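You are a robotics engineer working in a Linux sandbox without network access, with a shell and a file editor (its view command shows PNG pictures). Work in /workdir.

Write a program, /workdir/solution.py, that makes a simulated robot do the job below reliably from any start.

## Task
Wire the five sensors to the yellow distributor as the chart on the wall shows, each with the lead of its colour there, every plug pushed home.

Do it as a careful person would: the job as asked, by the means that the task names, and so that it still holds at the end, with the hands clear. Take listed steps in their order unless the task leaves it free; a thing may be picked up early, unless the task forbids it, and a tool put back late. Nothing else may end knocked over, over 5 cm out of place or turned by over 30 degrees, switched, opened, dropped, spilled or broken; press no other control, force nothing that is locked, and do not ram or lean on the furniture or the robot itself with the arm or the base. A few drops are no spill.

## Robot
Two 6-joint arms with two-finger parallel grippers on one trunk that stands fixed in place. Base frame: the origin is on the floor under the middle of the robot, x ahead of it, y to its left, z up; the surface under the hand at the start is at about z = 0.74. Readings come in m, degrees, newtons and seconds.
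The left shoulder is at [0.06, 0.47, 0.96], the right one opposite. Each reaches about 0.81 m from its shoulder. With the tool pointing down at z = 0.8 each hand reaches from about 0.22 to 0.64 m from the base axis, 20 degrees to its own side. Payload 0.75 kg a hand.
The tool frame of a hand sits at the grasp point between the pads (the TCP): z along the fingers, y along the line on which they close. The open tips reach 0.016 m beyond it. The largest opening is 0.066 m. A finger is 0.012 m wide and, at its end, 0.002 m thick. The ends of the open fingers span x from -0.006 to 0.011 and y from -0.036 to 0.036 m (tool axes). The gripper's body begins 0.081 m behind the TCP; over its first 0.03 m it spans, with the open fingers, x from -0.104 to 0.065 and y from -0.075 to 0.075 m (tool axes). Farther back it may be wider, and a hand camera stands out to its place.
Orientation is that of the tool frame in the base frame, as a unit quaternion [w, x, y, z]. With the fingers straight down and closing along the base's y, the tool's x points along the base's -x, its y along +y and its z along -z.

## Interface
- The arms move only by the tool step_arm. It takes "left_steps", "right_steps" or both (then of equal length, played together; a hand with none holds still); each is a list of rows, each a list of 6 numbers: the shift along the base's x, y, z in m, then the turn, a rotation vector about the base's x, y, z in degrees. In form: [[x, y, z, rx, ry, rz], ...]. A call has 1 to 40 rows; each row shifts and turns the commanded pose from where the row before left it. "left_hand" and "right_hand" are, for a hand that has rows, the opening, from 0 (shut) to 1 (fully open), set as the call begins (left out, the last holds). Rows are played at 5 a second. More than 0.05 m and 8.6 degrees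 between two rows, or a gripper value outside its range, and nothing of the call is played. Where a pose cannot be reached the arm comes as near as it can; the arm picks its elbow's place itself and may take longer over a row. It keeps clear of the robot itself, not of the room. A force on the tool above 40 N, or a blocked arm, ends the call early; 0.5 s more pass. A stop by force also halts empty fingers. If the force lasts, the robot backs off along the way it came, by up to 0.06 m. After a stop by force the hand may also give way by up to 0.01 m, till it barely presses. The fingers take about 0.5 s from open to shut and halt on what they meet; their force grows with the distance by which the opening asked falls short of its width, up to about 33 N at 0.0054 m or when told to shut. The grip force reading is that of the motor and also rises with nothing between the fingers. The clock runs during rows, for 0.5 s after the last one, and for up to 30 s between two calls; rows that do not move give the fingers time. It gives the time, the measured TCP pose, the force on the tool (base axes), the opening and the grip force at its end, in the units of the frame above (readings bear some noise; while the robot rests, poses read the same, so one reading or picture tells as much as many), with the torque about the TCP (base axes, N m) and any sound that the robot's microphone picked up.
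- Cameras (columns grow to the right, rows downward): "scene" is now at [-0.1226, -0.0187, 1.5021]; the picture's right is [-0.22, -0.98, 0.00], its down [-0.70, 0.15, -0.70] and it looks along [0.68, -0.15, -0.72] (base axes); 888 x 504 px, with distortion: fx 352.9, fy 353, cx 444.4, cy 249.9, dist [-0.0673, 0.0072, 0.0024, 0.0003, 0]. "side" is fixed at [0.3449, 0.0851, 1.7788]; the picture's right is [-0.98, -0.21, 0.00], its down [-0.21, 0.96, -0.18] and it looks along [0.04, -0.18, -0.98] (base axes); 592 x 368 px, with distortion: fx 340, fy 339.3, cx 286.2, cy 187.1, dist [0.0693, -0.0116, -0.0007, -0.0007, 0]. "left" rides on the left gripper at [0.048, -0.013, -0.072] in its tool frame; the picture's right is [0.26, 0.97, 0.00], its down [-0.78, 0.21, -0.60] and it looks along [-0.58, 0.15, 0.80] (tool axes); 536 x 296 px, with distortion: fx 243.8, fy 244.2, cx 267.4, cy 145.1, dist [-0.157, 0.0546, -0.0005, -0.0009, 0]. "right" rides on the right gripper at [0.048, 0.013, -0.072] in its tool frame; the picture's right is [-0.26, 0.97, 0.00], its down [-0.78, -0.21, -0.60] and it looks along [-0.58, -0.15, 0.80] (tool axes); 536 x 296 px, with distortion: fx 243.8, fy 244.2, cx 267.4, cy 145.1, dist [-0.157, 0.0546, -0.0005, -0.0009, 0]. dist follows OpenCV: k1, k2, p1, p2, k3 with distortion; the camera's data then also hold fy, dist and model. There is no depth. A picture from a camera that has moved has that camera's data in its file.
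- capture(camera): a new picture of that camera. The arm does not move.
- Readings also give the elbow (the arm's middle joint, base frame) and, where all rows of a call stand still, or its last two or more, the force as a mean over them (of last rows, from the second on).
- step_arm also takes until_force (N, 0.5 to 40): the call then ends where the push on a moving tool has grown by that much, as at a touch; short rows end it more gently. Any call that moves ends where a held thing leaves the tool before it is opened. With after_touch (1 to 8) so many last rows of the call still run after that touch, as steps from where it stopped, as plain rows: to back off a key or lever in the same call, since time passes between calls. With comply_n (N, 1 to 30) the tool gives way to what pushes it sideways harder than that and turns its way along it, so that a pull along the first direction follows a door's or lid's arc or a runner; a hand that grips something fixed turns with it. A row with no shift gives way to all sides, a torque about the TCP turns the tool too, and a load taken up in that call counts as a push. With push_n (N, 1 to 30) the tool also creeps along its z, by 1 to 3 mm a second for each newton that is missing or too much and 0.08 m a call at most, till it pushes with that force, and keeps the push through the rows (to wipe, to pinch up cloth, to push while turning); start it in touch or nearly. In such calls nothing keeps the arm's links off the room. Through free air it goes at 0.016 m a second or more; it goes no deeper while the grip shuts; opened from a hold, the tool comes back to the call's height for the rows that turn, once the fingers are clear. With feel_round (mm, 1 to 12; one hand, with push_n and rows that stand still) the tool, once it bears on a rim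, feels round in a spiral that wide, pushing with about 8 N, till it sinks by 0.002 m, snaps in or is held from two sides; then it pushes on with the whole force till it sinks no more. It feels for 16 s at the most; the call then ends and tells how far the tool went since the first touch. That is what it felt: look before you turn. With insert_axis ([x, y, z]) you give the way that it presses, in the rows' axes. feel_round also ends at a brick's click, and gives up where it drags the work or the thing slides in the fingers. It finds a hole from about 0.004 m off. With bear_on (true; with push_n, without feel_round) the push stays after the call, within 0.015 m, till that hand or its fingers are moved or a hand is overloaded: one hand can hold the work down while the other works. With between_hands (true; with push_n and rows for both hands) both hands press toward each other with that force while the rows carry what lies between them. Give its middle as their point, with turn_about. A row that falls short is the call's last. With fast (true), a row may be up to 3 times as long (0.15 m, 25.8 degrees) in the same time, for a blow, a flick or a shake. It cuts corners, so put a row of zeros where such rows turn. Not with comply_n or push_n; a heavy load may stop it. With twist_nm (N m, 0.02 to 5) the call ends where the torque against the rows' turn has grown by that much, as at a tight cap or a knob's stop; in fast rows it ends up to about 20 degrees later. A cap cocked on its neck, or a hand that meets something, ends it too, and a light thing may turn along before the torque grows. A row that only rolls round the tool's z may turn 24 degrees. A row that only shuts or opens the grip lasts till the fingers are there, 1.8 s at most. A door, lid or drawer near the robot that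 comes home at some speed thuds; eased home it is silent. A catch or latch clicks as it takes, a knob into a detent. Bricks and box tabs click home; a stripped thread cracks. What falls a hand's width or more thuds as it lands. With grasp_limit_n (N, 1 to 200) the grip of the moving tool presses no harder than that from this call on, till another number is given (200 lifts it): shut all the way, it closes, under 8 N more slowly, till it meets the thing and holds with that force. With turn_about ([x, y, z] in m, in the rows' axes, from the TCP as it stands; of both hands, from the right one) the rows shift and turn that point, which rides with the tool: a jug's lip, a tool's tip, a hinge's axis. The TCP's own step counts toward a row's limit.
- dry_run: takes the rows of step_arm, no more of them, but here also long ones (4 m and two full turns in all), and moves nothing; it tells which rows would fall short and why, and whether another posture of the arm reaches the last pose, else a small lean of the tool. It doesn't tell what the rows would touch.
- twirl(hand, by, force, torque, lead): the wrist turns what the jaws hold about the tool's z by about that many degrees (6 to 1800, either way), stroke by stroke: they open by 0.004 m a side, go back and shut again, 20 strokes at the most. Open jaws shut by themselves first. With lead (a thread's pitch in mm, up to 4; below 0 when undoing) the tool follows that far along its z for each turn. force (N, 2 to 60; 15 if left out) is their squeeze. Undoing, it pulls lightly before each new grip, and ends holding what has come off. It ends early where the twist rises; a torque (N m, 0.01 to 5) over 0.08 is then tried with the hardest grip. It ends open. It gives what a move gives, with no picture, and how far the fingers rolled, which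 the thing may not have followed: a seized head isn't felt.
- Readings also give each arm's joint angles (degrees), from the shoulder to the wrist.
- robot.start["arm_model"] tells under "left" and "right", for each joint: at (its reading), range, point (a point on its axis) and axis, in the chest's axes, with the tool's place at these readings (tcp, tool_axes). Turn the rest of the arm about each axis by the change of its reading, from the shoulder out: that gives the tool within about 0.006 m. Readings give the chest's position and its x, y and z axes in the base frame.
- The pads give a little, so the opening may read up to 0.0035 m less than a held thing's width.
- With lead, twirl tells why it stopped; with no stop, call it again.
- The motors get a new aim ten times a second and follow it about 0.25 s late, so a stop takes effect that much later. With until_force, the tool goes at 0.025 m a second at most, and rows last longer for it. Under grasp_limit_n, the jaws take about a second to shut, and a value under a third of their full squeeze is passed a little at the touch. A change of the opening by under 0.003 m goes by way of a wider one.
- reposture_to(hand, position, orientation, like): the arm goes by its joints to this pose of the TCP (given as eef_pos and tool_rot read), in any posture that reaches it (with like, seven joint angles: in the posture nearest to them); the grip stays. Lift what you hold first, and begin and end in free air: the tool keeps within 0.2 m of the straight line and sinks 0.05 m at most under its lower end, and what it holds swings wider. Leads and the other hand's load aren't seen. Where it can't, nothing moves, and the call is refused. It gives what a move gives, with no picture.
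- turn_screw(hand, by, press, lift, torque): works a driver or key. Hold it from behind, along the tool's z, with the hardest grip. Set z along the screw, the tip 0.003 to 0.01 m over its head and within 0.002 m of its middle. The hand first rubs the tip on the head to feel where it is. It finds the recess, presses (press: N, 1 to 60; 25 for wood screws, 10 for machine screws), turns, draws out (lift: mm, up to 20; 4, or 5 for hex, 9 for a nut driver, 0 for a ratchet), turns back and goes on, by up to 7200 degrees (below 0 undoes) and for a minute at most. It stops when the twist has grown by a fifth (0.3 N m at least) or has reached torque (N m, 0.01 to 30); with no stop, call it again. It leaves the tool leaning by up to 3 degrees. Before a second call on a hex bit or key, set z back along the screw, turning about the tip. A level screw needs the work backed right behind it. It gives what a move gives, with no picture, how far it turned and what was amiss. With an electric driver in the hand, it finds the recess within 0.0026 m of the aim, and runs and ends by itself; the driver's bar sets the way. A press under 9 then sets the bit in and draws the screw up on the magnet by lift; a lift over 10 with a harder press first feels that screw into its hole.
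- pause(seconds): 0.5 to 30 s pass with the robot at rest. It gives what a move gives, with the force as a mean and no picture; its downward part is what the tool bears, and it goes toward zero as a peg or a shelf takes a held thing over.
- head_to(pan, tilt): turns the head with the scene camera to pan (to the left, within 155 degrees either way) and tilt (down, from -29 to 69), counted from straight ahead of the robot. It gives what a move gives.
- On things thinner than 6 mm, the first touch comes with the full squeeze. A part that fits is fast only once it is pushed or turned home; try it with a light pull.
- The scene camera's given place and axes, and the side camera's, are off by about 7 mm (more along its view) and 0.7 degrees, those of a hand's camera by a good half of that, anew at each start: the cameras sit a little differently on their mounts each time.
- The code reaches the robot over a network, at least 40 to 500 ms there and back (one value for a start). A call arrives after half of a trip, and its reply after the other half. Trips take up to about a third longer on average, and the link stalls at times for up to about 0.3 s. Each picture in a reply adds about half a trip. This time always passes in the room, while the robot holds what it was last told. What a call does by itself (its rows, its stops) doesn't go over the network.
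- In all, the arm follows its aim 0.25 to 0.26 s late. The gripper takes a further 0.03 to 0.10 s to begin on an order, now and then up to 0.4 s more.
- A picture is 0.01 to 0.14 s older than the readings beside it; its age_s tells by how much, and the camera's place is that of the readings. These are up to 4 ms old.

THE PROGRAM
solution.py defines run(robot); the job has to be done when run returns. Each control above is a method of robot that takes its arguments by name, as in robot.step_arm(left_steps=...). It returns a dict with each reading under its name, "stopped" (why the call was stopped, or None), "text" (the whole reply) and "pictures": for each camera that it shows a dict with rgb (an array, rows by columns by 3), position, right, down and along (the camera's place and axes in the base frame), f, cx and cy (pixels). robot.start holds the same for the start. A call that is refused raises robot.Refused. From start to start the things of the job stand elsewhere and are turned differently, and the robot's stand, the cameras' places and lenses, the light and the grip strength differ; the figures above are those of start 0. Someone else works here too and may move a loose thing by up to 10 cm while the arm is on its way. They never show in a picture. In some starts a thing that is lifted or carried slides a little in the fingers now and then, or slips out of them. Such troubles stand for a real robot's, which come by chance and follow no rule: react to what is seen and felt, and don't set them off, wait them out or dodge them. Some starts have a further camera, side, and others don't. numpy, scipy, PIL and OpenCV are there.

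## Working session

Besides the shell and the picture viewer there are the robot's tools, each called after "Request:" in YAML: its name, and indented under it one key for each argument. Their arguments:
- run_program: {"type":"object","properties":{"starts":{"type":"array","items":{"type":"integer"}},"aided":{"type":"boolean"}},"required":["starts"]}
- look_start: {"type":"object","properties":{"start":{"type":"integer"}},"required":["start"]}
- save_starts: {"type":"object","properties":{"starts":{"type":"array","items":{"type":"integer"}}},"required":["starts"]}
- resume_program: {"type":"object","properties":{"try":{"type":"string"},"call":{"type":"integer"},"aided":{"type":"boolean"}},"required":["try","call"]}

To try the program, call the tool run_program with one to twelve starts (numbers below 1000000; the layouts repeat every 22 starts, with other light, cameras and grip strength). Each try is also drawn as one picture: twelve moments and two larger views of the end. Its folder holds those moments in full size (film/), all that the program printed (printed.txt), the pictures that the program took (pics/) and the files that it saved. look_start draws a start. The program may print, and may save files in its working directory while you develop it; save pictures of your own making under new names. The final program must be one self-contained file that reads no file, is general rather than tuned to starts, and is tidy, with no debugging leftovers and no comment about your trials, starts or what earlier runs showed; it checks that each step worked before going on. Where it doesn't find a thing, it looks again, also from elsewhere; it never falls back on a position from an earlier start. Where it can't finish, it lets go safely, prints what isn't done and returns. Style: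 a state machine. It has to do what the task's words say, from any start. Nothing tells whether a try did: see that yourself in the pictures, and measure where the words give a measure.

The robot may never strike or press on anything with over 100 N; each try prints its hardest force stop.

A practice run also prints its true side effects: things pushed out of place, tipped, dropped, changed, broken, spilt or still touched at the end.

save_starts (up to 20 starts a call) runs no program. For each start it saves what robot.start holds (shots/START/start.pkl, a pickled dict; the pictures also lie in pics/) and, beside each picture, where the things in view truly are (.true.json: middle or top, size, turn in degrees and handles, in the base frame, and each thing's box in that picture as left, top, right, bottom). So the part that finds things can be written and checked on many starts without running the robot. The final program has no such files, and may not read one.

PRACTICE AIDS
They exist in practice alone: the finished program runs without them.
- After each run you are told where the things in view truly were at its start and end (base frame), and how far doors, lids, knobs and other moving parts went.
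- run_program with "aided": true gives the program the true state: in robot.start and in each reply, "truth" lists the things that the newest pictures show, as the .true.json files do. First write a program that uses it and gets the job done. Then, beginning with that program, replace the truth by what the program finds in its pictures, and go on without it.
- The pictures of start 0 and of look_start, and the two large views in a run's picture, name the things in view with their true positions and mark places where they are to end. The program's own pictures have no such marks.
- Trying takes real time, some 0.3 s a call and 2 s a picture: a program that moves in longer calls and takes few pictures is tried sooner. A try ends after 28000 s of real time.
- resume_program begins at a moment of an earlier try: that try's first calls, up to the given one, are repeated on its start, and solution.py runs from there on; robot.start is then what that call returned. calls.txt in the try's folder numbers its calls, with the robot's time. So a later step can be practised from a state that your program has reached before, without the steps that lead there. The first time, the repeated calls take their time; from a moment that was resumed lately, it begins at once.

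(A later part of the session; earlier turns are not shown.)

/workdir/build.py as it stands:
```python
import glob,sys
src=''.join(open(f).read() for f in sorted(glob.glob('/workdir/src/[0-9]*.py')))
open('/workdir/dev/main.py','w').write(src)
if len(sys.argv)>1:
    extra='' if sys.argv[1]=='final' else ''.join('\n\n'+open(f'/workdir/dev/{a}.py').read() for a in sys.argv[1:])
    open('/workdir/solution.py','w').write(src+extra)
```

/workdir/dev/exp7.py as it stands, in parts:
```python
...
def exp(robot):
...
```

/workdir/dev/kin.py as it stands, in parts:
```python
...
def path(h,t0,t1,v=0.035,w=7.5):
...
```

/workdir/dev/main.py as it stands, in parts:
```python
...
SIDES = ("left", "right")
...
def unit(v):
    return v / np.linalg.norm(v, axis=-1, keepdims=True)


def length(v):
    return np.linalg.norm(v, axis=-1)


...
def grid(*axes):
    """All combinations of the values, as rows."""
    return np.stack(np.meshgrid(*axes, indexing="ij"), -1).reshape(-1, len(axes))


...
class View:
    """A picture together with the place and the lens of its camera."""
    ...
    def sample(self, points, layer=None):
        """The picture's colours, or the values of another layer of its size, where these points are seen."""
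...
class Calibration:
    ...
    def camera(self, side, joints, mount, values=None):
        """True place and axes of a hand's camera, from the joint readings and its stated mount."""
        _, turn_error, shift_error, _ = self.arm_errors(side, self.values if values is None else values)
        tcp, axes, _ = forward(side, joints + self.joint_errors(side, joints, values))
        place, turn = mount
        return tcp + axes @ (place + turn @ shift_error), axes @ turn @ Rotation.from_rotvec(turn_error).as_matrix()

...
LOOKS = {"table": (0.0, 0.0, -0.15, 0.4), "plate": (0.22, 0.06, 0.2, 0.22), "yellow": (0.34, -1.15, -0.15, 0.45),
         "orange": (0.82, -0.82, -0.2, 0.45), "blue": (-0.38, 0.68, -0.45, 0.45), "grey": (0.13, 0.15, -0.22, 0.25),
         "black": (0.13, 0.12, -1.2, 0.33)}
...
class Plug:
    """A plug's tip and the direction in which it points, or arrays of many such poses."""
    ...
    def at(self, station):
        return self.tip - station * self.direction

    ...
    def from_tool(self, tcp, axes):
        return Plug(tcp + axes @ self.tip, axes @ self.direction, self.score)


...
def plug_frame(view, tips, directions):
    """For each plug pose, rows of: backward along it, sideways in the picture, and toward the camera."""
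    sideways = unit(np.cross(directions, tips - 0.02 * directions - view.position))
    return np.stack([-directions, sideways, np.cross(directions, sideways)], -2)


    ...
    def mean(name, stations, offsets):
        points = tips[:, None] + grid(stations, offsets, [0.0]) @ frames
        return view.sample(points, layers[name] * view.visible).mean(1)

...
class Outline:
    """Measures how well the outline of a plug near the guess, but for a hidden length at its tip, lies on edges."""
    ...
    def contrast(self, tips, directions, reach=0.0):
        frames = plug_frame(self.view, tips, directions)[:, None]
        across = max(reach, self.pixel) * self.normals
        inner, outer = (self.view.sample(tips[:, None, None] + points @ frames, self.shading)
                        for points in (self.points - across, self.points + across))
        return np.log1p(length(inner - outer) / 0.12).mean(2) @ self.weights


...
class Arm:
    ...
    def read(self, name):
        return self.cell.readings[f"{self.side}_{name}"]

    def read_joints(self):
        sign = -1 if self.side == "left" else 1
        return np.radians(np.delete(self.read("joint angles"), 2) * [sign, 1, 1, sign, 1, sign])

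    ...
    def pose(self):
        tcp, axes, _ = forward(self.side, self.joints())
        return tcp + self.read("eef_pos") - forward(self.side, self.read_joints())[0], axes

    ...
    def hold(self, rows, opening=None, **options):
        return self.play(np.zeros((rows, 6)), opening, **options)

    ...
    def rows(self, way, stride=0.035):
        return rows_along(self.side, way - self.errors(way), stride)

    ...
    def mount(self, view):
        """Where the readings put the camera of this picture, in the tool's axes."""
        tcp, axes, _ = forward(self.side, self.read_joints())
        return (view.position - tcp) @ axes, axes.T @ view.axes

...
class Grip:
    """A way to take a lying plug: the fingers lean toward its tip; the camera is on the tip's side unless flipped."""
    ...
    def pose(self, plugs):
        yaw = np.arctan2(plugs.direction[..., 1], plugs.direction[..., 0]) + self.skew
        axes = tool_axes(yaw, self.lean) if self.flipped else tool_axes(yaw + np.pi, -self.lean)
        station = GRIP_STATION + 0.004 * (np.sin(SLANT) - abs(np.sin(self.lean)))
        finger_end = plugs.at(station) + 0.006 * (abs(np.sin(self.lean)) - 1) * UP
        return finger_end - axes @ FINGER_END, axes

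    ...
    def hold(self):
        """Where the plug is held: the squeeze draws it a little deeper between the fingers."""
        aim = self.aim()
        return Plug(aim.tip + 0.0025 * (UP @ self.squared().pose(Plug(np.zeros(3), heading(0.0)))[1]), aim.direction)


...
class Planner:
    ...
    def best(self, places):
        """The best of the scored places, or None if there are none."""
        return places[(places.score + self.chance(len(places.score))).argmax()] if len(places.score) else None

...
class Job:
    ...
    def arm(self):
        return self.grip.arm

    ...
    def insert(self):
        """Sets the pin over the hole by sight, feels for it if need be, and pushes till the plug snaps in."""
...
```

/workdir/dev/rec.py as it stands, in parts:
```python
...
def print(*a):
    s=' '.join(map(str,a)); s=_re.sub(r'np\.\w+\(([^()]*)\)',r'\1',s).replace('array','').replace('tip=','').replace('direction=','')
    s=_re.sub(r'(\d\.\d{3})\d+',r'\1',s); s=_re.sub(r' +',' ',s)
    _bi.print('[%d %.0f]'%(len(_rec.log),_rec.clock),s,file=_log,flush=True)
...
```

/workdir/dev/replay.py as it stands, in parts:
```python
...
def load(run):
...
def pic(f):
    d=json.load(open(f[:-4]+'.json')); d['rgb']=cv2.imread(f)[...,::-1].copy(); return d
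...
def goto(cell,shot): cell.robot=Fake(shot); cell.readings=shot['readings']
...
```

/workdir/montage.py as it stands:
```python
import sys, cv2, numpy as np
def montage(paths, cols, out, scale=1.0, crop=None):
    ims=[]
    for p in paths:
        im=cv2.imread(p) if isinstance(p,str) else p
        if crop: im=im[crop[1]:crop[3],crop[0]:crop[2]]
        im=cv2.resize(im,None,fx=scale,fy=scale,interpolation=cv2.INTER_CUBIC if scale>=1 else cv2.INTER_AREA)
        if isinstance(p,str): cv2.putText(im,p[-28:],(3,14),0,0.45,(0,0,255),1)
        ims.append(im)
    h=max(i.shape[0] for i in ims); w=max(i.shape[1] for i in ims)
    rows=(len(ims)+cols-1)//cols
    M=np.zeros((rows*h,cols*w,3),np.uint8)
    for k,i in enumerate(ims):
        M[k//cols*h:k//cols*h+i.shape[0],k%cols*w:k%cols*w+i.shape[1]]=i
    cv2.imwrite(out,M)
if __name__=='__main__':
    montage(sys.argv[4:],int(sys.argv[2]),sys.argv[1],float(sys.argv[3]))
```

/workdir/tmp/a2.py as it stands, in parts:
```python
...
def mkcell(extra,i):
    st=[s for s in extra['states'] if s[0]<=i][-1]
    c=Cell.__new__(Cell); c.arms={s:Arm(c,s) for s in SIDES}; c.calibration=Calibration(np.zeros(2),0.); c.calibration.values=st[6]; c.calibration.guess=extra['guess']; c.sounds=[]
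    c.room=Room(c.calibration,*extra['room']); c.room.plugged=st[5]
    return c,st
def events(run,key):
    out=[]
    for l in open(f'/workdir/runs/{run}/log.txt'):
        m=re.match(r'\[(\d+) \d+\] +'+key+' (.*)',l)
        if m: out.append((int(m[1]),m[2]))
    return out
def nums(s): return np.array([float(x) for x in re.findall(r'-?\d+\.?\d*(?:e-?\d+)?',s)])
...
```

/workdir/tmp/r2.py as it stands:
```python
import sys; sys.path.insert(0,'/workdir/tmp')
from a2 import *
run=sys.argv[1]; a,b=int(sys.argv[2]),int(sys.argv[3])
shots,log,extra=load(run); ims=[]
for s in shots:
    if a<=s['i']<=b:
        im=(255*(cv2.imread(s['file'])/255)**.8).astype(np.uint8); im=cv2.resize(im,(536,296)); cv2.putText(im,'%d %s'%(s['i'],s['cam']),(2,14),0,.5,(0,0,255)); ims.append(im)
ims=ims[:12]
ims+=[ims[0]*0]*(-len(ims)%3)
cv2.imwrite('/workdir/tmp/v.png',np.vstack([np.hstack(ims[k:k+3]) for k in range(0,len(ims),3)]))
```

Request:
run_program:
  starts: [0,1,2,3,5]
  aided: true

```text
start 0: the program ran to its end; ended at 551 s after 312 calls; force stops 0; side effects: wp yellow lead b is still touched; picture: runs/026_start0/film.png
truly, at the start (base frame, m): yellow lead middle [0.46, -0.347, 0.743]; yellow plug middle [0.387, -0.281, 0.746], turned -119.0 degrees; yellow plug middle [0.364, -0.321, 0.746], turned -119.0 degrees; blue lead middle [0.468, 0.192, 0.744]; blue plug middle [0.389, 0.253, 0.746], turned -115.0 degrees; blue plug middle [0.37, 0.211, 0.746], turned -114.0 degrees; orange lead middle [0.361, 0.098, 0.744]; orange plug middle [0.272, 0.056, 0.746], turned -55.0 degrees; orange plug middle [0.299, 0.018, 0.746], turned -54.0 degrees; grey lead middle [0.321, -0.325, 0.743]; grey plug middle [0.229, -0.279, 0.746], turned -79.0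 degrees; grey plug middle [0.239, -0.324, 0.746], turned -79.0 degrees; black lead middle [0.368, 0.203, 0.743]; black plug middle [0.27, 0.22, 0.746], turned -86.0 degrees; black plug middle [0.273, 0.174, 0.746], turned -86.0 degrees
truly, at the end (base frame, m): yellow lead middle [0.525, -0.083, 0.781]; yellow plug middle [0.543, -0.156, 0.746], turned 150.0 degrees; yellow plug middle [0.503, -0.138, 0.789], turned 54.0 degrees; blue lead middle [0.468, 0.192, 0.744]; blue plug middle [0.389, 0.253, 0.746], turned -115.0 degrees; blue plug middle [0.37, 0.211, 0.746], turned -114.0 degrees; orange lead middle [0.361, 0.098, 0.744]; orange plug middle [0.272, 0.056, 0.746], turned -55.0 degrees; orange plug middle [0.299, 0.018, 0.746], turned -54.0 degrees; grey lead middle [0.329, -0.305, 0.743]; grey plug middle [0.229, -0.278, 0.746], turned -68.0 degrees; grey plug middle [0.246, -0.325, 0.746], turned -67.0 degrees; black lead middle [0.368, 0.203, 0.743]; black plug middle [0.27, 0.22, 0.746], turned -86.0 degrees; black plug middle [0.273, 0.174, 0.746], turned -86.0 degrees

start 1: the program ran to its end; ended at 610 s after 273 calls; force stops 0; side effects: wp yellow lead b is still touched; wp yellow lead is still touched; picture: runs/026_start1/film.png
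truly, at the start (base frame, m): yellow lead middle [0.47, -0.303, 0.743]; yellow plug middle [0.374, -0.274, 0.746], turned -93.0 degrees; yellow plug middle [0.372, -0.32, 0.746], turned -93.0 degrees; blue lead middle [0.396, 0.219, 0.743]; blue plug middle [0.3, 0.247, 0.746], turned -93.0 degrees; blue plug middle [0.297, 0.201, 0.746], turned -93.0 degrees; orange lead middle [0.27, 0.082, 0.744]; orange plug middle [0.219, 0.063, 0.746], turned -106.0 degrees; orange plug middle [0.206, 0.019, 0.746], turned -106.0 degrees; grey lead middle [0.3, -0.393, 0.743]; grey plug middle [0.238, -0.314, 0.746], turned -129.0 degrees; grey plug middle [0.209, -0.35, 0.746], turned -129.0 degrees; black lead middle [0.394, 0.356, 0.743]; black plug middle [0.294, 0.363, 0.746], turned -81.0 degrees; black plug middle [0.302, 0.318, 0.746], turned -81.0 degrees
truly, at the end (base frame, m): yellow lead middle [0.358, -0.354, 0.773]; yellow plug middle [0.426, -0.288, 0.746], turned 145.0 degrees; yellow plug middle [0.418, -0.379, 0.797], turned 29.0 degrees; blue lead middle [0.396, 0.219, 0.743]; blue plug middle [0.3, 0.247, 0.746], turned -93.0 degrees; blue plug middle [0.297, 0.201, 0.746], turned -93.0 degrees; orange lead middle [0.27, 0.082, 0.744]; orange plug middle [0.219, 0.063, 0.746], turned -106.0 degrees; orange plug middle [0.206, 0.019, 0.746], turned -106.0 degrees; grey lead middle [0.299, -0.394, 0.743]; grey plug middle [0.238, -0.314, 0.746], turned -130.0 degrees; grey plug middle [0.209, -0.35, 0.746], turned -129.0 degrees; black lead middle [0.394, 0.356, 0.743]; black plug middle [0.294, 0.363, 0.746], turned -81.0 degrees; black plug middle [0.302, 0.318, 0.746], turned -81.0 degrees

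start 2: the program ran to its end; ended at 548 s after 269 calls; force stops 0; side effects: wp yellow lead b is still touched; wp yellow lead is still touched; picture: runs/026_start2/film.png
truly, at the start (base frame, m): yellow lead middle [0.31, -0.335, 0.746]; yellow plug middle [0.229, -0.271, 0.746], turned -99.0 degrees; yellow plug middle [0.222, -0.316, 0.746], turned -99.0 degrees; blue lead middle [0.455, 0.129, 0.743]; blue plug middle [0.36, 0.162, 0.746], turned -96.0 degrees; blue plug middle [0.355, 0.117, 0.746], turned -96.0 degrees; orange lead middle [0.49, 0.004, 0.743]; orange plug middle [0.419, 0.062, 0.746], turned -130.0 degrees; orange plug middle [0.39, 0.026, 0.746], turned -130.0 degrees; grey lead middle [0.329, -0.406, 0.743]; grey plug middle [0.232, -0.431, 0.746], turned -63.0 degrees; grey plug middle [0.254, -0.472, 0.746], turned -63.0 degrees; black lead middle [0.326, 0.1, 0.743]; black plug middle [0.229, 0.12, 0.746], turned -89.0 degrees; black plug middle [0.23, 0.074, 0.746], turned -89.0 degrees
truly, at the end (base frame, m): yellow lead middle [0.432, -0.364, 0.783]; yellow plug middle [0.367, -0.297, 0.753], turned -91.0 degrees; yellow plug middle [0.416, -0.396, 0.797], turned -137.0 degrees; blue lead middle [0.455, 0.129, 0.743]; blue plug middle [0.36, 0.162, 0.746], turned -96.0 degrees; blue plug middle [0.355, 0.117, 0.746], turned -96.0 degrees; orange lead middle [0.49, 0.004, 0.743]; orange plug middle [0.419, 0.062, 0.746], turned -130.0 degrees; orange plug middle [0.39, 0.026, 0.746], turned -130.0 degrees; grey lead middle [0.328, -0.407, 0.743]; grey plug middle [0.231, -0.431, 0.746], turned -61.0 degrees; grey plug middle [0.252, -0.473, 0.746], turned -64.0 degrees; black lead middle [0.326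, 0.1, 0.743]; black plug middle [0.229, 0.12, 0.746], turned -89.0 degrees; black plug middle [0.23, 0.074, 0.746], turned -89.0 degrees; door middle [0.516, 0.799, 0.999], turned to 0.0 degrees (shut 0.0, open 100.0)
truly, parts that move: door turns from 0 (shut) to 100 (open) degrees: 0 at the start, 0 to 0 on the way, 0 at the end

start 3: the program ran to its end; ended at 567 s after 300 calls; force stops 0; side effects: wp yellow lead a is still touched; wp yellow lead is still touched; picture: runs/026_start3/film.png
truly, at the start (base frame, m): yellow lead middle [0.556, -0.374, 0.743]; yellow plug middle [0.464, -0.334, 0.746], turned -100.0 degrees; yellow plug middle [0.456, -0.379, 0.746], turned -100.0 degrees; blue lead middle [0.353, 0.123, 0.743]; blue plug middle [0.276, 0.187, 0.746], turned -116.0 degrees; blue plug middle [0.256, 0.146, 0.746], turned -116.0 degrees; orange lead middle [0.366, 0.045, 0.744]; orange plug middle [0.278, 0.01, 0.746], turned -64.0 degrees; orange plug middle [0.298, -0.031, 0.746], turned -64.0 degrees; grey lead middle [0.4, -0.423, 0.743]; grey plug middle [0.3, -0.444, 0.746], turned -59.0 degrees; grey plug middle [0.324, -0.483, 0.746], turned -59.0 degrees; black lead middle [0.451, 0.241, 0.743]; black plug middle [0.365, 0.29, 0.746], turned -106.0 degrees; black plug middle [0.352, 0.246, 0.746], turned -106.0 degrees
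truly, at the end (base frame, m): yellow lead middle [0.492, -0.188, 0.776]; yellow plug middle [0.55, -0.191, 0.788], turned -61.0 degrees; yellow plug middle [0.358, -0.146, 0.747], turned -140.0 degrees; blue lead middle [0.353, 0.123, 0.743]; blue plug middle [0.276, 0.187, 0.746], turned -116.0 degrees; blue plug middle [0.256, 0.146, 0.746], turned -116.0 degrees; orange lead middle [0.366, 0.045, 0.744]; orange plug middle [0.278, 0.01, 0.746], turned -64.0 degrees; orange plug middle [0.298, -0.031, 0.746], turned -64.0 degrees; grey lead middle [0.406, -0.425, 0.743]; grey plug middle [0.299, -0.446, 0.746], turned -67.0 degrees; grey plug middle [0.335, -0.481, 0.746], turned -64.0 degrees; black lead middle [0.451, 0.241, 0.743]; black plug middle [0.365, 0.29, 0.746], turned -106.0 degrees; black plug middle [0.352, 0.246, 0.746], turned -106.0 degrees

start 5: the program ran to its end; ended at 551 s after 310 calls; force stops 1, the hardest at 40 N; side effects: wp yellow lead a is still touched; picture: runs/026_start5/film.png
truly, at the start (base frame, m): yellow lead middle [0.325, -0.214, 0.747]; yellow plug middle [0.263, -0.161, 0.746], turned -62.0 degrees; yellow plug middle [0.285, -0.202, 0.746], turned -62.0 degrees; blue lead middle [0.458, 0.242, 0.743]; blue plug middle [0.359, 0.256, 0.746], turned -85.0 degrees; blue plug middle [0.363, 0.21, 0.746], turned -85.0 degrees; orange lead middle [0.434, 0.133, 0.743]; orange plug middle [0.338, 0.161, 0.746], turned -93.0 degrees; orange plug middle [0.336, 0.115, 0.746], turned -93.0 degrees; grey lead middle [0.475, -0.519, 0.743]; grey plug middle [0.407, -0.446, 0.746], turned -124.0 degrees; grey plug middle [0.382, -0.484, 0.746], turned -124.0 degrees; black lead middle [0.327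, 0.219, 0.743]; black plug middle [0.239, 0.268, 0.746], turned -106.0 degrees; black plug middle [0.227, 0.223, 0.746], turned -106.0 degrees
truly, at the end (base frame, m): yellow lead middle [0.451, -0.234, 0.804]; yellow plug middle [0.486, -0.143, 0.806], turned -100.0 degrees; yellow plug middle [0.373, -0.287, 0.746], turned -10.0 degrees; blue lead middle [0.458, 0.242, 0.743]; blue plug middle [0.359, 0.256, 0.746], turned -85.0 degrees; blue plug middle [0.363, 0.21, 0.746], turned -85.0 degrees; orange lead middle [0.434, 0.133, 0.743]; orange plug middle [0.338, 0.161, 0.746], turned -93.0 degrees; orange plug middle [0.336, 0.115, 0.746], turned -93.0 degrees; grey lead middle [0.475, -0.519, 0.743]; grey plug middle [0.407, -0.446, 0.746], turned -124.0 degrees; grey plug middle [0.382, -0.484, 0.746], turned -124.0 degrees; black lead middle [0.327, 0.219, 0.743]; black plug middle [0.239, 0.268, 0.746], turned -106.0 degrees; black plug middle [0.227, 0.223, 0.746], turned -106.0 degrees
```

```bash
cd /workdir && for s in 0 1 2 3 5; do grep -h "RES\|Setback" runs/026_start$s/log.txt | sed "s/^\[\([0-9]*\) [0-9]*\] /$s:\1 /"; done | sort -k4,4n -k6,6n | sed 's/RES //; s/force /f/; s/push /p/; s/depth /d/g; s/tilt /t/g; s/out /o/g; s/ x0 [0-9-]*//g; s/\[ /[/g' | cut -c1-220
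```

```text
2:59 Setback the yellow plug lies awkwardly for this grip
5:104 Setback the right hand met something
0:83 lean 5 f5 p1 sock 10 | t85 o28 d8.1 s 1.47 | goal 20.3 touch [-2.7 -0.1 -0.4] [12.5 -0.2 -2.1] [21. -1.7 -3.5] | t96 o28 d7.8 s 1.47 | truth 51
1:73 lean 5 f5 p1 sock 10 | t83 o27 d7.8 s 1.29 | goal 18.6 touch [-1.8 -0.4 -1.5] [5.2 0.3 -0.4] [23.9 -0.1 -1.5] | t31 o18 d3.2 s 1.69 | truth 17
3:237 lean 5 f5 p1 sock 5 | t80 o25 d3.9 s 1.44 | goal 16.6 touch [-1.2 1.1 -4.6] [9. 1.2 -6.3] [14.7 1. -9.3] [18.9 1. -11.8] | t24 o12 d2.4 s 1.48 | truth 22
5:211 lean 5 f5 p1 sock 10 | t35 o8 d45.2 s 1.31 | goal 2.2 touch [-2.8 -1.4 2.1] [1.4 -1.7 1.8] | t11 o-6 d77.8 s 1.44 | truth 43
0:217 lean 5 f10 p2 sock 10 | t84 o25 d7.1 s 1.53 | goal 18.2 touch [-1. 0.2 -1.5] [1.9 1.1 -1. ] [22.1 0.5 -5.9] | t28 o15 d3.2 s 1.68 | truth 19
1:205 lean 5 f10 p2 sock 10 | t82 o28 d9.0 s 1.27 | goal 19.3 touch [-2.2 -1.3 -0.3] [3.7 0.8 -1.2] [23. 0.1 1.5] | t47 o19 d8.4 s 1.61 | truth 2
2:194 lean 5 f10 p2 sock 10 | t83 o27 d6.3 s 1.39 | goal 19.0 touch [-0.2 2.8 -0.2] [5.9 1.4 -0.1] [24.1 0.1 -2.1] | t40 o16 d4.8 s 1.75 | truth 6
3:140 lean 5 f10 p2 sock 9 | t89 o28 d6.6 s 1.43 | goal 21.8 touch [-2.1 0.8 0.1] [6.5 1.5 0.2] [26. 0.7 -5.2] | t24 o17 d2.2 s 1.69 | truth 22
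0:153 lean 5 f15 p4 sock 9 | t83 o27 d8.2 s 1.44 | goal 18.5 touch [-2.3 -1.1 -0.5] [1.8 1.3 -3.5] [19.3 0.7 -5.4] | t28 o16 d7.0 s 1.66 | truth 19
1:141 lean 5 f15 p4 sock 9 | t83 o29 d9.0 s 1.44 | goal 20.1 touch [-1.9 0.5 1.2] [0.8 0.6 -1.6] [26.4 -0. -2.1] | t29 o20 d5.7 s 1.59 | truth 18
2:124 lean 5 f15 p4 sock 9 | t85 o30 d8.3 s 1.38 | goal 21.4 touch [-2.9 -0.8 -0.2] [5.4 1.2 -1.5] [22.7 0.4 -0.8] | t49 o18 d5.7 s 1.70 | truth 2
3:75 lean 5 f15 p4 sock 10 | t86 o28 d4.6 s 1.41 | goal 20.5 touch [-2.6 -0.5 1. ] [2.9 1.3 -0.7] [22.7 0.5 -3.6] | t26 o23 d-4.6 s 1.59 | truth 21
5:276 lean 5 f15 p4 sock 9 | t86 o28 d5.5 s 1.23 | goal 20.3 touch [-2. -0.2 0. ] [3.3 1.9 -3.2] [19.7 1.8 -2.9] | t31 o20 d3.2 s 1.53 | truth 15
0:284 lean 5 f200 p3 sock 9 | t80 o27 d9.2 s 1.44 | goal 17.4 touch [-2.3 -0.6 -0.3] [0.5 0.6 -1.8] [8. 1.1 0.6] [24.8 0.5 -3.6] | t19 o21 d-2.3 s 1.44 | truth 29
1:272 lean 5 f200 p3 sock 9 | t82 o28 d8.9 s 1.45 | goal 19.2 touch [-0.9 -0.2 -1.4] [-0.3 0.5 -1.4] [4.4 0.7 0.9] [37.4 -0.1 -3.9] | t2 o18 d11.2 s 1.40 | truth 43
2:268 lean 5 f200 p3 sock 9 | t61 o24 d16.0 s 1.38 | goal 7.3 touch [-3.5 0.3 -1.8] [-1.4 0.8 -2.7] [0.2 2. -2.2] [4.1 2.1 -2. ] | t51 o22 d5.4 s 1.65 | truth 5
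3:205 lean 5 f200 p3 sock 10 | t91 o28 d6.9 s 1.61 | goal 22.4 touch [-1.6 0.7 -1.5] [0.8 2.1 -0.5] [24.4 1. 1.3] | t12 o17 d11.2 s 1.51 | truth 34
5:177 lean 5 f200 p3 sock 4 | t55 o35 d34.3 s 1.38 | goal 6.2 touch [-2.8 -0.1 -8.9] [-3.5 1.8 -20.2] [-0.9 7.1 -28.7] [0.2 9.6 -31. ] | t31 o15 d81.5 s 0.96 | truth 21
0:185 lean 25 f5 p1 sock 4 | t64 o24 d8.2 s 1.47 | goal 8.8 touch [-3.4 0.2 -0.2] [1.1 0.9 -2.4] [10. 0.4 -7.6] | t39 o17 d7.2 s 1.65 | truth 7
1:173 lean 25 f5 p1 sock 4 | t65 o26 d7.5 s 1.27 | goal 9.9 touch [-3.8 -0.2 -1.1] [1.3 1.2 -2.9] [11.4 0.9 -6.4] | t37 o20 d7.8 s 1.54 | truth 9
2:158 lean 25 f5 p1 sock 4 | t69 o27 d6.1 s 1.33 | goal 12.1 touch [-3.1 -1.3 0.7] [5.3 -0.3 -1.7] [12.7 0.1 -5.5] | t42 o18 d4.1 s 1.69 | truth 5
3:106 lean 25 f5 p1 sock 5 | t57 o24 d8.0 s 1.37 | goal 5.5 touch [-2.7 0.7 -0.3] [1. 0.9 -1.9] [5.1 0.8 -3.3] | t48 o22 d6.9 s 1.48 | truth 3
5:75 lean 25 f5 p1 sock 10 | t65 o25 d5.1 s 1.53 | goal 9.6 touch [-2.6 1.1 -0.9] [0.6 1.2 -0.2] [10.8 0.7 -2.6] | t40 o22 d2.1 s 1.61 | truth 7
0:251 lean 25 f10 p2 sock 5 | t61 o26 d9.7 s 1.42 | goal 7.7 touch [-2.8 -0.4 0.4] [-2.6 -0.3 0.4] [7.4 0.7 -4.4] | t41 o23 d6.3 s 1.58 | truth 6
1:240 lean 25 f10 p2 sock 5 | t62 o25 d8.4 s 1.25 | goal 8.0 touch [-3.2 -0.8 -0.5] [-0.1 0.6 -1.3] [5.7 1.3 -3. ] [8.8 1.1 -4.2] | t33 o22 d5.6 s 1.54 | truth 12
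2:231 lean 25 f10 p2 sock 5 | t61 o23 d8.4 s 1.33 | goal 7.1 touch [-2.6 0.1 0.3] [0. 0.8 -0.9] [3.8 1.4 -1.5] [9.9 1.1 -4.1] | t35 o22 d1.7 s 1.64 | truth 12
3:173 lean 25 f10 p2 sock 4 | t52 o23 d8.5 s 1.69 | goal 0.0 touch [-3. 0.1 -0.6] [-2.9 0.9 -0.3] [-2.7 0.8 -0.5] [-2.4 0.7 -0.7] | t54 o23 d8.9 s 1.60 | truth 2
5:144 lean 25 f10 p2 sock 9 | t64 o25 d5.4 s 1.45 | goal 9.1 touch [-2. -1.1 -1. ] [-0.5 0.5 -1.5] [4.3 1.2 -2.1] [11.5 1. -4.2] | t39 o23 d2.6 s 1.41 | truth 10
0:119 lean 25 f200 p3 sock 5 | t64 o26 d8.2 s 1.40 | goal 9.3 touch [-3.1 1.1 0.9] [-2. 0.7 -0.1] [3.9 1.2 -2.6] [8.9 1.2 -3.4] | t25 o22 d7.3 s 1.47 | truth 21
1:107 lean 25 f200 p3 sock 5 | t64 o27 d7.7 s 1.34 | goal 9.8 touch [-3.3 -0.3 -1. ] [0.1 0.8 -2. ] [1.7 1.9 -2.4] [11.5 1.6 -4.7] | t25 o25 d-1.7 s 1.30 | truth 23
2:89 lean 25 f200 p3 sock 5 | t64 o26 d5.8 s 1.37 | goal 9.3 touch [-3.5 -0.2 -0.6] [0.3 0.8 -1.8] [2.4 1.6 -2.2] [11.7 1.3 -4.4] | t22 o21 d6.4 s 1.36 | truth 23
3:271 lean 25 f200 p3 sock 9 | t64 o25 d5.5 s 1.52 | goal 9.0 touch [-2.8 -0.8 -0.4] [0.2 0.6 -1.3] [1.8 1.2 -1.7] [7. 1. -2.4] | t29 o25 d-1.6 s 1.54 | truth 22
5:244 lean 25 f200 p3 sock 5 | t64 o25 d5.7 s 1.23 | goal 9.1 touch [-1.8 0. 2.6] [-0.8 1. -2.7] [0.6 1.7 -2.8] [9.6 1.8 -4.2] | t25 o24 d-1.1 s 1.33 | truth 22
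```

```bash
cd /workdir && export OMP_NUM_THREADS=1 && awk -F'[][ ]' '$2>=150 && $2<=211' runs/026_start5/log.txt | cut -c1-170; python tmp/r2.py 026_start5 155 211
```

```text
[154 276] seen [ 0.265 -0.396] [(([ 0.268, -0.39 ]), 1.57)]
[156 279] near 3 1.431 0.962
[160 284] near 3 1.320 0.946
[160 284] grip error [-0.235 0.188 -0.475] 0.774 -3.161
[161 286] width 0.011
[166 297] low look [-1.894 -0.464 0.369] [2 3 5] [11.36 -0.487 -4.631] 1.149
[169 301] low look [-0.069 0.509 -0.572] [3 4 5] [18.823 0.776 4.399] 1.380
[177 314] RES lean 5 force 200 push 3 sock 4 | tilt 55 out 35 x0 55 depth 34.3 s 1.38 | goal 6.2 touch [-2.8 -0.1 -8.9] [ -3.5 1.8 -20.2] [ -0.9 7.1 -28.7] [ 0.2 9.6 -31.
[180 325] eased 0.011 6.0
[187 335] seen [ 0.265 -0.396] [(([ 0.266, -0.395]), 1.71), (([ 0.411, -0.23 ]), 0.79), (([ 0.417, -0.245]), 0.05)]
[189 338] near 3 1.383 0.963
[193 343] near 3 1.274 0.929
[193 343] grip error [-1.949 -1.026 -1.121] 0.394 -1.484
[194 345] width 0.011
[199 356] low look [-0.438 0.419 -0.255] [ 1 2 3 4 10] [ 2.042 1.019 -7.169] 1.180
[201 358] low look [-0.219 0.296 -0.586] [ 3 4 10] [-0.944 -0.506 2.147] 1.314
[211 373] RES lean 5 force 5 push 1 sock 10 | tilt 35 out 8 x0 45 depth 45.2 s 1.31 | goal 2.2 touch [-2.8 -1.4 2.1] [ 1.4 -1.7 1.8] | tilt 11 out -6 x0 70 depth 77.8 s 1
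```

View /workdir/tmp/v.png

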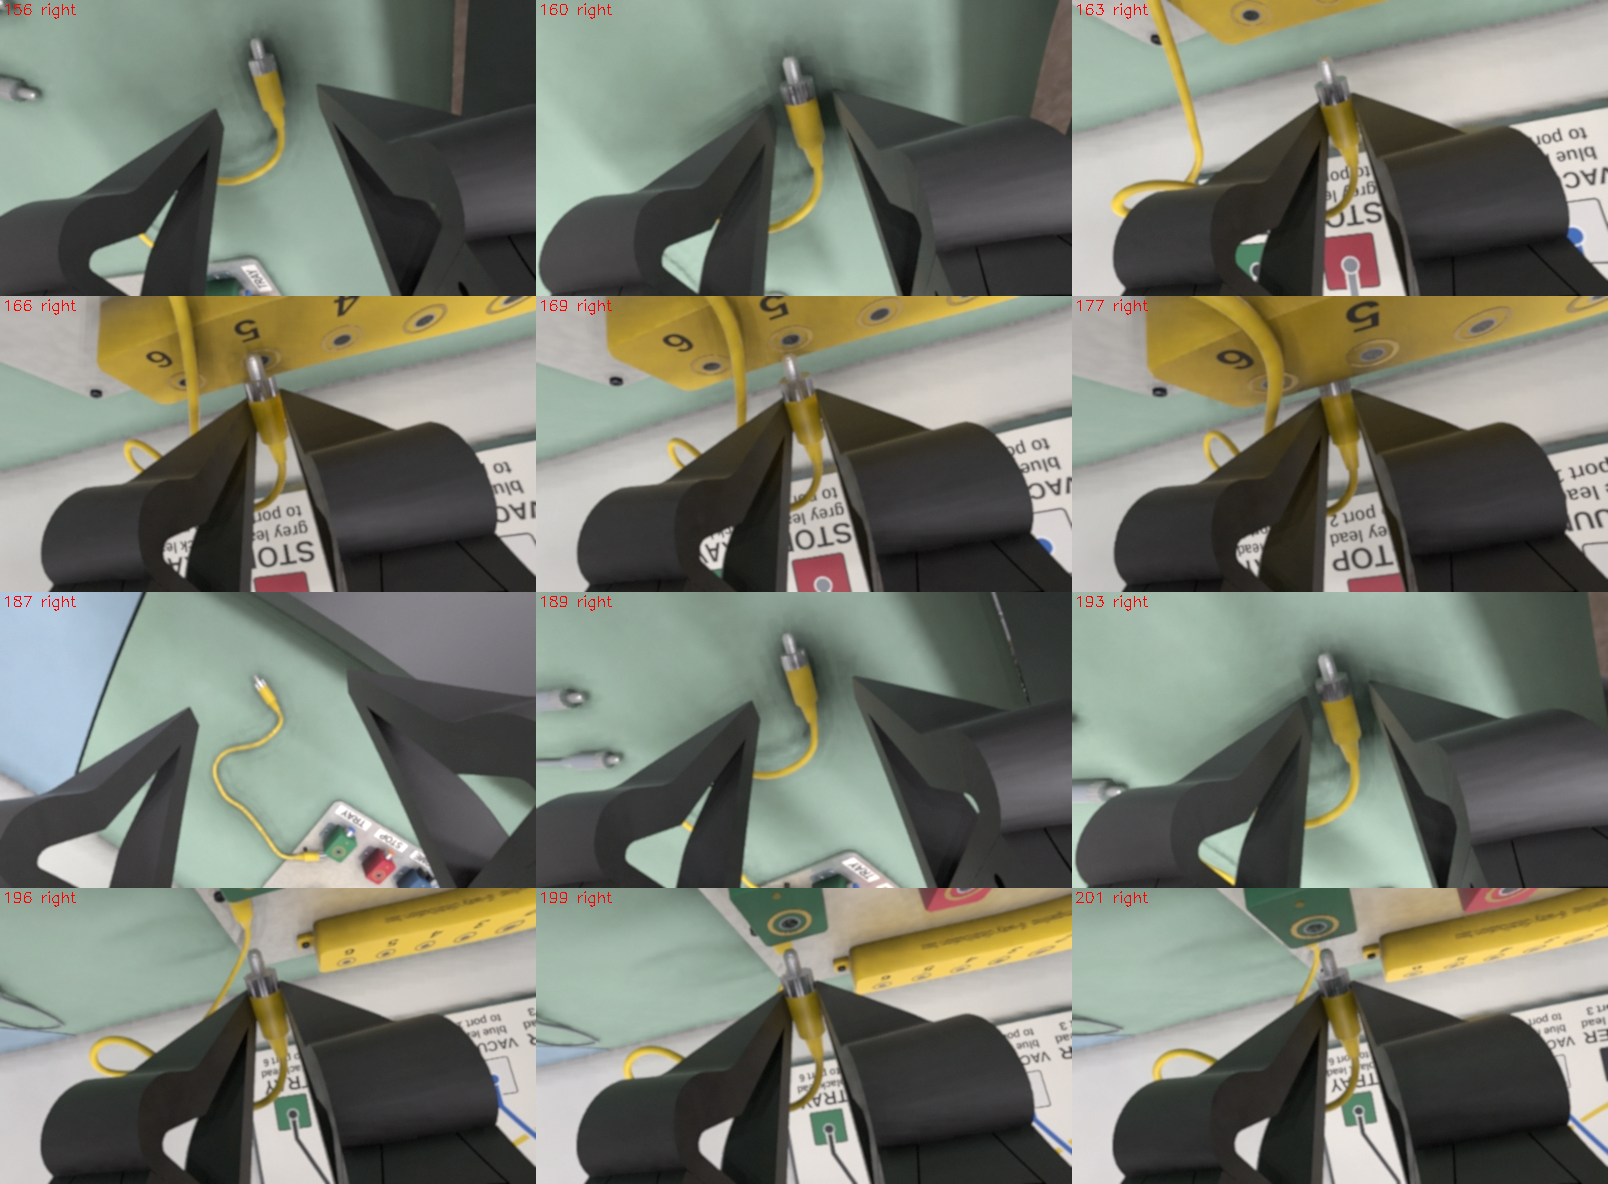

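```bash
cd /workdir && export OMP_NUM_THREADS=1 && cat dev/replay.py | head -60; python - <<'E'
import pickle
log,extra=pickle.load(open('/workdir/runs/023_start22/log.pkl','rb'))
for i in (407,478):
    r=log[i-1][2]; print([t for t in r['truth'] if 'yellow plug' in t['name']], r['right_eef_pos'], r['right_tool_rot'])
E
```

```text
"offline access to a recorded run"
import sys,pickle,json,glob,os; sys.path.insert(0,'/workdir/dev'); sys.path.insert(0,'/workdir')
import cv2,numpy as np
from montage import montage
np.set_printoptions(precision=2,suppress=True,linewidth=190)
def load(run):
    "yields (index, camera, picture dict, readings, truth)"
    log,extra=pickle.load(open(f'/workdir/runs/{run}/log.pkl','rb'))
    files=sorted(f for f in glob.glob(f'/workdir/runs/{run}/pics/*.png') if not os.path.basename(f).startswith('000')); out=[]; s=None
    files.sort(key=lambda f:int(os.path.basename(f).split('_')[0]))
    for i,(n,k,r) in enumerate(log):
        if 'left_eef_pos' in r: s=r
        if n=='capture':
            f=files[len(out)]; assert k['camera'] in f,(f,k)
            out.append(dict(i=i+1,cam=k['camera'],file=f,readings=s,truth=r.get('truth')))
    return out,log,extra
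def pic(f):
    d=json.load(open(f[:-4]+'.json')); d['rgb']=cv2.imread(f)[...,::-1].copy(); return d
class Fake:
    Refused=Exception
    def __init__(s,shot): s.shot=shot; s.start=shot['readings']
    def capture(s,camera): return {'pictures':{camera:pic(s.shot['file'])}}
def goto(cell,shot): cell.robot=Fake(shot); cell.readings=shot['readings']
def bgr(a): return np.clip(a,0,255).astype(np.uint8)[...,::-1].copy()
def draw(v,plug,size=70,scale=3,text=''):
    import main
    w,P,N=main.plug_outline(v,plug); F=main.plug_frame(v,plug.tip[None],plug.direction[None])[0]; px=v.pixels(plug.tip+P.reshape(-1,3)@F)
    c=v.pixels(plug.at(0.024)); half=max(size*0.25,0.034*v.focal[0]/np.linalg.norm(plug.at(0.024)-v.position)); k=size*scale/2/half
    A=np.array([[k,0,size*scale/2-k*c[0]],[0,k,size*scale/2-k*c[1]]]); im=cv2.warpAffine(bgr(255*(v.image/255)**0.8),A,(size*scale,)*2,flags=cv2.INTER_CUBIC)
    for p in px@A[:,:2].T+A[:,2]: cv2.circle(im,(int(p[0]*16),int(p[1]*16)),10,(255,0,255),-1,cv2.LINE_AA,4)
    cv2.putText(im,text,(2,11),0,.38,(0,0,255)); return imTraceback (most recent call last):
  File "<stdin>", line 4, in <module>
KeyError: 'right_eef_pos'
```

```bash
cd /workdir && export OMP_NUM_THREADS=1 && python - <<'E'
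import sys; sys.path.insert(0,'/workdir/tmp')
from a2 import *
shots,log,extra=load('023_start22'); by={s['i']:s for s in shots}
for i in (407,478,502):
    s=by[i]; print([t for t in s['truth'] if 'yellow plug' in t['name']], s['readings']['right_eef_pos'])
    c,st=mkcell(extra,i); goto(c,s); print(c.arms['right'].pose())
E
```

```text
[{'name': 'yellow plug', 'centre': [0.366, 0.031, 0.828], 'size': [0.012, 0.012, 0.048], 'yaw': -89.0, 'tilt': 3, 'foot_top_z': [0.804, 0.852]}, {'name': 'yellow plug', 'centre': [0.3, -0.136, 0.75], 'size': [0.012, 0.012, 0.048], 'yaw': 132.0, 'tilt': 74, 'foot_top_z': [0.735, 0.764]}] [0.3603, 0.0293, 0.8383]
(array([0.37, 0.02, 0.84]), array([[-0.7 ,  0.01,  0.71],
       [-0.  ,  1.  , -0.02],
       [-0.71, -0.01, -0.7 ]]))
[{'name': 'yellow plug', 'centre': [0.369, 0.038, 0.796], 'size': [0.012, 0.012, 0.048], 'yaw': -89.0, 'tilt': 2, 'foot_top_z': [0.772, 0.82]}, {'name': 'yellow plug', 'centre': [0.484, -0.067, 0.828], 'size': [0.012, 0.012, 0.048], 'yaw': 4.0, 'tilt': 2, 'foot_top_z': [0.804, 0.852]}] [0.4844, -0.0745, 0.8389]
(array([ 0.49, -0.08,  0.84]), array([[-0.02, -1.  , -0.01],
       [-0.69,  0.01,  0.73],
       [-0.73,  0.02, -0.69]]))
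[{'name': 'yellow plug', 'centre': [0.369, 0.038, 0.796], 'size': [0.012, 0.012, 0.048], 'yaw': -89.0, 'tilt': 1, 'foot_top_z': [0.772, 0.819]}, {'name': 'yellow plug', 'centre': [0.307, 0.177, 0.749], 'size': [0.012, 0.012, 0.048], 'yaw': -119.0, 'tilt': 77, 'foot_top_z': [0.738, 0.76]}] [0.3008, 0.1656, 0.7545]
(array([0.31, 0.16, 0.76]), array([[ 0.37,  0.86,  0.34],
       [ 0.64, -0.5 ,  0.58],
       [ 0.67,  0.01, -0.74]]))
```

```bash
cd /workdir && export OMP_NUM_THREADS=1 && python build.py && cat > tmp/r7.py <<'E'
"dataset of held-plug looks"
import sys,glob; sys.path.insert(0,'/workdir/tmp')
from a2 import *
data=[]
for d in sorted(glob.glob('/workdir/runs/023_start*'))+sorted(glob.glob('/workdir/runs/018_start*')):
    run=d.split('/')[-1]
    shots,log,extra=load(run); by={s['i']:s for s in shots}
    if 'room' not in extra: continue
    ev=sorted([(i,k,t) for k in ('hover','low look','reseated') for i,t in events(run,k)])
    last=None; rows=[]
    for i,k,t in ev:
        if i not in by: continue
        s=by[i]; c,st=mkcell(extra,i-1); goto(c,s); arm=c.arms[s['cam']]; tcp,axes=arm.pose()
        ps=[p for p in s['truth'] if p['name']==st[2]+' plug']
        if not ps: continue
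        p=min(ps,key=lambda p:length(np.array(p['centre'])-tcp))
        if length(np.array(p['centre'])-tcp)>0.05: continue
        v=View(pic(s['file'])); m=arm.mount(v); pos,ax=c.calibration.camera(arm.side,arm.read_joints(),m)
        n=nums(t)
        if k=='low look': old=None if last is None else last+n[-4:-1]/1e3
        else: old=n[:3]/1e3
        last=old
        rows.append(dict(run=run,i=i,kind=k,state=st[0],prev=[x for x in extra['states'] if x[0]<st[0] or x[0]==st[0] and x[1]!=st[1]][-1][1],colour=st[2],side=arm.side,file=s['file'],pos=pos,ax=ax,tcp=tcp,axes=axes,width=arm.read('width'),held=st[7],centre=np.array(p['centre']),tilt=p.get('tilt',90),old=old,olddir=None if k=='low look' else unit(n[3:6]),score=n[-1] if k=='low look' else n[6]))
    for side in SIDES:
      for low in (True,False):
        R=[r for r in rows if r['side']==side and (r['kind']=='reseated')==low]
        G=[r['centre']-(r['tcp']+r['axes']@(r['old']-0.0237*r['olddir'])) for r in R if r['olddir'] is not None]
        if len(G)>=3:
            off=np.median(G,0)
            for r in R: r['true']=(r['centre']-off-r['tcp'])@r['axes']; data.append(r)
pickle.dump(data,open('/workdir/tmp/held.pkl','wb')); print(len(data))
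C=np.array([r['true'] for r in data])*1e3; print(np.percentile(C,[2,10,50,90,98],axis=0))
E
python tmp/r7.py
```

```text
800
[[-2.81 -2.75  4.14]
 [ 0.97 -1.27  9.18]
 [ 4.29 -0.11 13.76]
 [ 8.81  1.18 18.18]
 [12.68  1.84 21.12]]
```

```bash
cd /workdir && export OMP_NUM_THREADS=1 && cat > tmp/r8.py <<'E'
import sys,glob,time; sys.path.insert(0,'/workdir/tmp')
from a2 import *
data=pickle.load(open('/workdir/tmp/held.pkl','rb'))
def view_of(r):
    v=View(pic(r['file'])); v.position,v.axes=r['pos'],r['ax']; return v
if __name__=='__main__':
    np.set_printoptions(precision=1,suppress=True)
    H=[r for r in data if r['olddir'] is not None]
    E=np.array([(r['old']-0.0237*r['olddir']-r['true']) for r in H])*1e3
    print(len(H),'old err pct',np.percentile(length(E),[50,75,90,95,98]))
    ray=unit(np.array([-0.46,0,0.89])); print('along ray',np.percentile(np.abs(E@ray),[50,75,90,95]),'across',np.percentile(np.abs(E@np.cross(ray,[0,1,0])),[50,75,90,95]))
    # changes between consecutive looks inside one state
    D=np.array([b['true']-a['true'] for a,b in zip(data,data[1:]) if a['run']==b['run'] and a['state']==b['state'] and b['kind']=='low look'])*1e3
    print('true change',len(D),np.percentile(length(D),[50,75,90,95,98,100]),D.mean(0))
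    # perpendicular offset of the axis from the pad centre, using old direction where old is right
    P=[]
    for r,e in zip(H,E):
        if length(e)<3:
            d=r['olddir']; c=r['true']-[0,0,0.0095]; P.append((np.degrees(np.arctan2(d[0],d[2])),(c[2]*d[0]-c[0]*d[2])*1e3,23.7+(c@d)*1e3,r['kind']=='hover'))
    P=np.array(P)
    for lo,hi in ((-20,30),(30,42),(42,52),(52,90)):
        q=P[(P[:,0]>lo)&(P[:,0]<=hi)]; print(lo,hi,len(q),np.percentile(q[:,1],[2,16,50,84,98]),np.percentile(q[:,2],[2,16,50,84,98]))
E
python tmp/r8.py
```

```text
482 old err pct [ 1.1  1.8  3.1  4.4 13.3]
along ray [0.6 1.2 2.2 3.2] across [0.4 0.7 1.3 2.1]
true change 318 [0.8 1.  1.2 1.4 1.8 6.4] [-0. -0. -0.]
-20 30 29 [-9.8 -7.9 -5.6 -2.9  0.8] [13.2 21.9 26.  28.5 33.3]
30 42 41 [-5.8 -4.2 -2.5 -0.5  1.9] [18.  23.6 27.2 30.6 34.3]
42 52 312 [-2.2 -0.7  0.3  1.8  3.2] [19.6 27.2 29.9 35.3 42.3]
52 90 46 [-3.5 -0.8  0.8  2.7  7.3] [25.9 27.4 29.8 35.  38.3]
```

```bash
cd /workdir && export OMP_NUM_THREADS=1 && cat > tmp/r9.py <<'E'
import sys,glob,time; sys.path.insert(0,'/workdir/tmp')
from r8 import *
np.set_printoptions(precision=1,suppress=True)
PAD=np.array([0,0,0.0095])
def holds(v):
    "station, offset, tilt, aside, yaw"
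    d=unit(np.stack([np.sin(v[:,2]),v[:,4],np.cos(v[:,2])],-1))
    return PAD+v[:,:1]*d+v[:,1:2]*np.cross(d,[0,1,0])+v[:,3:4]*[0,1,0],d
def values_of(p):
    d=p.direction; n=np.cross(d,[0,1,0]); s=(p.tip-PAD)@d
    return np.array([s,(p.tip-PAD)@n,np.arctan2(d[0],d[2]),(p.tip-s*d)[1],d[1]])
def chroma_layer(view,colour):
    im=np.log(cv2.GaussianBlur(view.image,(0,0),0.6)+6); ch=(im[...,0]-im[...,1])+1j*(im[...,2]-im[...,1])
    hue=complex(*LOOKS[colour][:2])-complex(*LOOKS['grey'][:2])
    return np.exp(-0.5*(np.abs(ch-hue)/(0.17+0.25*abs(hue)))**2).astype(np.float32)
def held_new(view,tcp,axes,held,colour,doubt,K=0.01,CAP=12,WC=0.0,SO=0.0025):
    before=values_of(held); outline=Outline(view,held.from_tool(tcp,axes))
    layer=chroma_layer(view,colour) if WC else None
    def score(v,reach):
        tips,d=holds(v); tips,d=tcp+tips@axes.T,d@axes.T
        odd=np.minimum((v[:,1]/SO)**2,6+np.abs(v[:,1])/SO)+(v[:,3]/0.0007)**2+(v[:,4]/0.015)**2
        ch=(((v-before)[:,:3]/(doubt*np.array([1,1,35])))**2).sum(1)
        s=outline.contrast(tips,d,reach)-K*(odd+CAP*ch/(CAP+ch))
        if WC:
            F=plug_frame(view,tips,d); pts=tips[:,None]+grid([0.019,0.026,0.033],[-0.003,0.003],[0.003])@F
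            pts2=tips[:,None]+grid([0.039,0.044],[0],[0.002])@F
            s=s+WC*(view.sample(pts,layer).mean(1)*0.6+0.4*view.sample(pts2,layer).mean(1))
        return s
    random=np.random.default_rng(0)
    def refine(best,spread):
        spread=np.diag(spread); best=best[None]
        for stage,count in enumerate([1200,600,400,300,200,200]):
            v=np.concatenate([best,best[random.integers(len(best),size=count)]+random.standard_normal((count,5))@spread])
            s=score(v,0.001*0.7**stage); o=np.argsort(-s)[:30]; best=v[o]
            spread=0.6*np.linalg.cholesky(np.cov(best.T)+1e-3*np.diag(SC**2)).T
        return s[o[0]],best[0]
    G=grid(np.arange(0.012,0.046,0.0015),np.arange(-0.01,0.0081,0.002),np.radians(np.arange(0,112,6)),[0],[0])
    s=score(G,0.0012); starts=[before*[1,1,1,0,0]]
    for _ in range(3):
        k=s.argmax(); starts.append(G[k]); s=np.where(length((G-G[k])/SC)<3,-9,s)
    sc,v=max((refine(b,SC) for b in starts),key=lambda x:x[0])
    tips,d=holds(v[None]); return Plug(tips[0],d[0],outline.contrast(tcp+tips@axes.T,d@axes.T)[0])
SC=np.array([0.0015,0.0015,0.07,0.0007,0.015])
def evaluate(sel,**kw):
    out=[]; prev=None
    for r in sel:
        v=view_of(r)
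        if r['kind']=='reseated': g=Grip(None).hold(); doubt=0.005
        elif r['kind']=='hover':
            same=prev is not None and prev[0]['run']==r['run'] and prev[0]['colour']==r['colour'] and prev[0]['kind']=='reseated' and r['prev']=='carry' and r['i']-prev[0]['i']<8
            g=prev[1] if same else Plug(*r['held']); doubt=0.002 if same else 0.004
        else:
            if prev is None or prev[0]['state']!=r['state']: continue
            g=prev[1]; doubt=0.001
        p=held_new(v,r['tcp'],r['axes'],g,r['colour'],doubt,**kw); prev=(r,p)
        out.append((r,p,(p.at(0.0237)-r['true'])*1e3))
    return out
if __name__=='__main__':
    sel=[r for r in data if r['run'] in('023_start21','023_start22','023_start23','023_start33','023_start19','018_start16','018_start11')]
    print(len(sel))
    for kw in eval(sys.argv[1]):
        t=time.time(); out=evaluate(sel,**kw); E=np.array([length(o[2]) for o in out])
        # tip error of the old fit, using the new direction where the old one wasn't logged
        Eo=np.array([length(o[0]['old']-0.0237*(o[1].direction if o[0]['olddir'] is None else o[0]['olddir'])-o[0]['true'])*1e3 for o in out if o[0]['old'] is not None])
        print(kw,len(E),'new',np.percentile(E,[50,75,90,95,98]),(E>4).sum(),'old',np.percentile(Eo,[50,75,90,95,98]),(Eo>4).sum(),'%.0fs'%(time.time()-t),flush=True)
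    pickle.dump(out,open('/workdir/tmp/held_out.pkl','wb'))
E
timeout 560 python tmp/r9.py "[{},{'WC':0.4}]"
```

```text
354
{} 354 new [ 1.3  2.1  3.8  8.3 17.6] 33 old [ 1.4  2.1  4.3 11.6 19.1] 39 59s
{'WC': 0.4} 354 new [ 1.3  2.   3.6  6.5 15.5] 30 old [ 1.4  2.1  4.3 11.6 19.1] 39 66s
```

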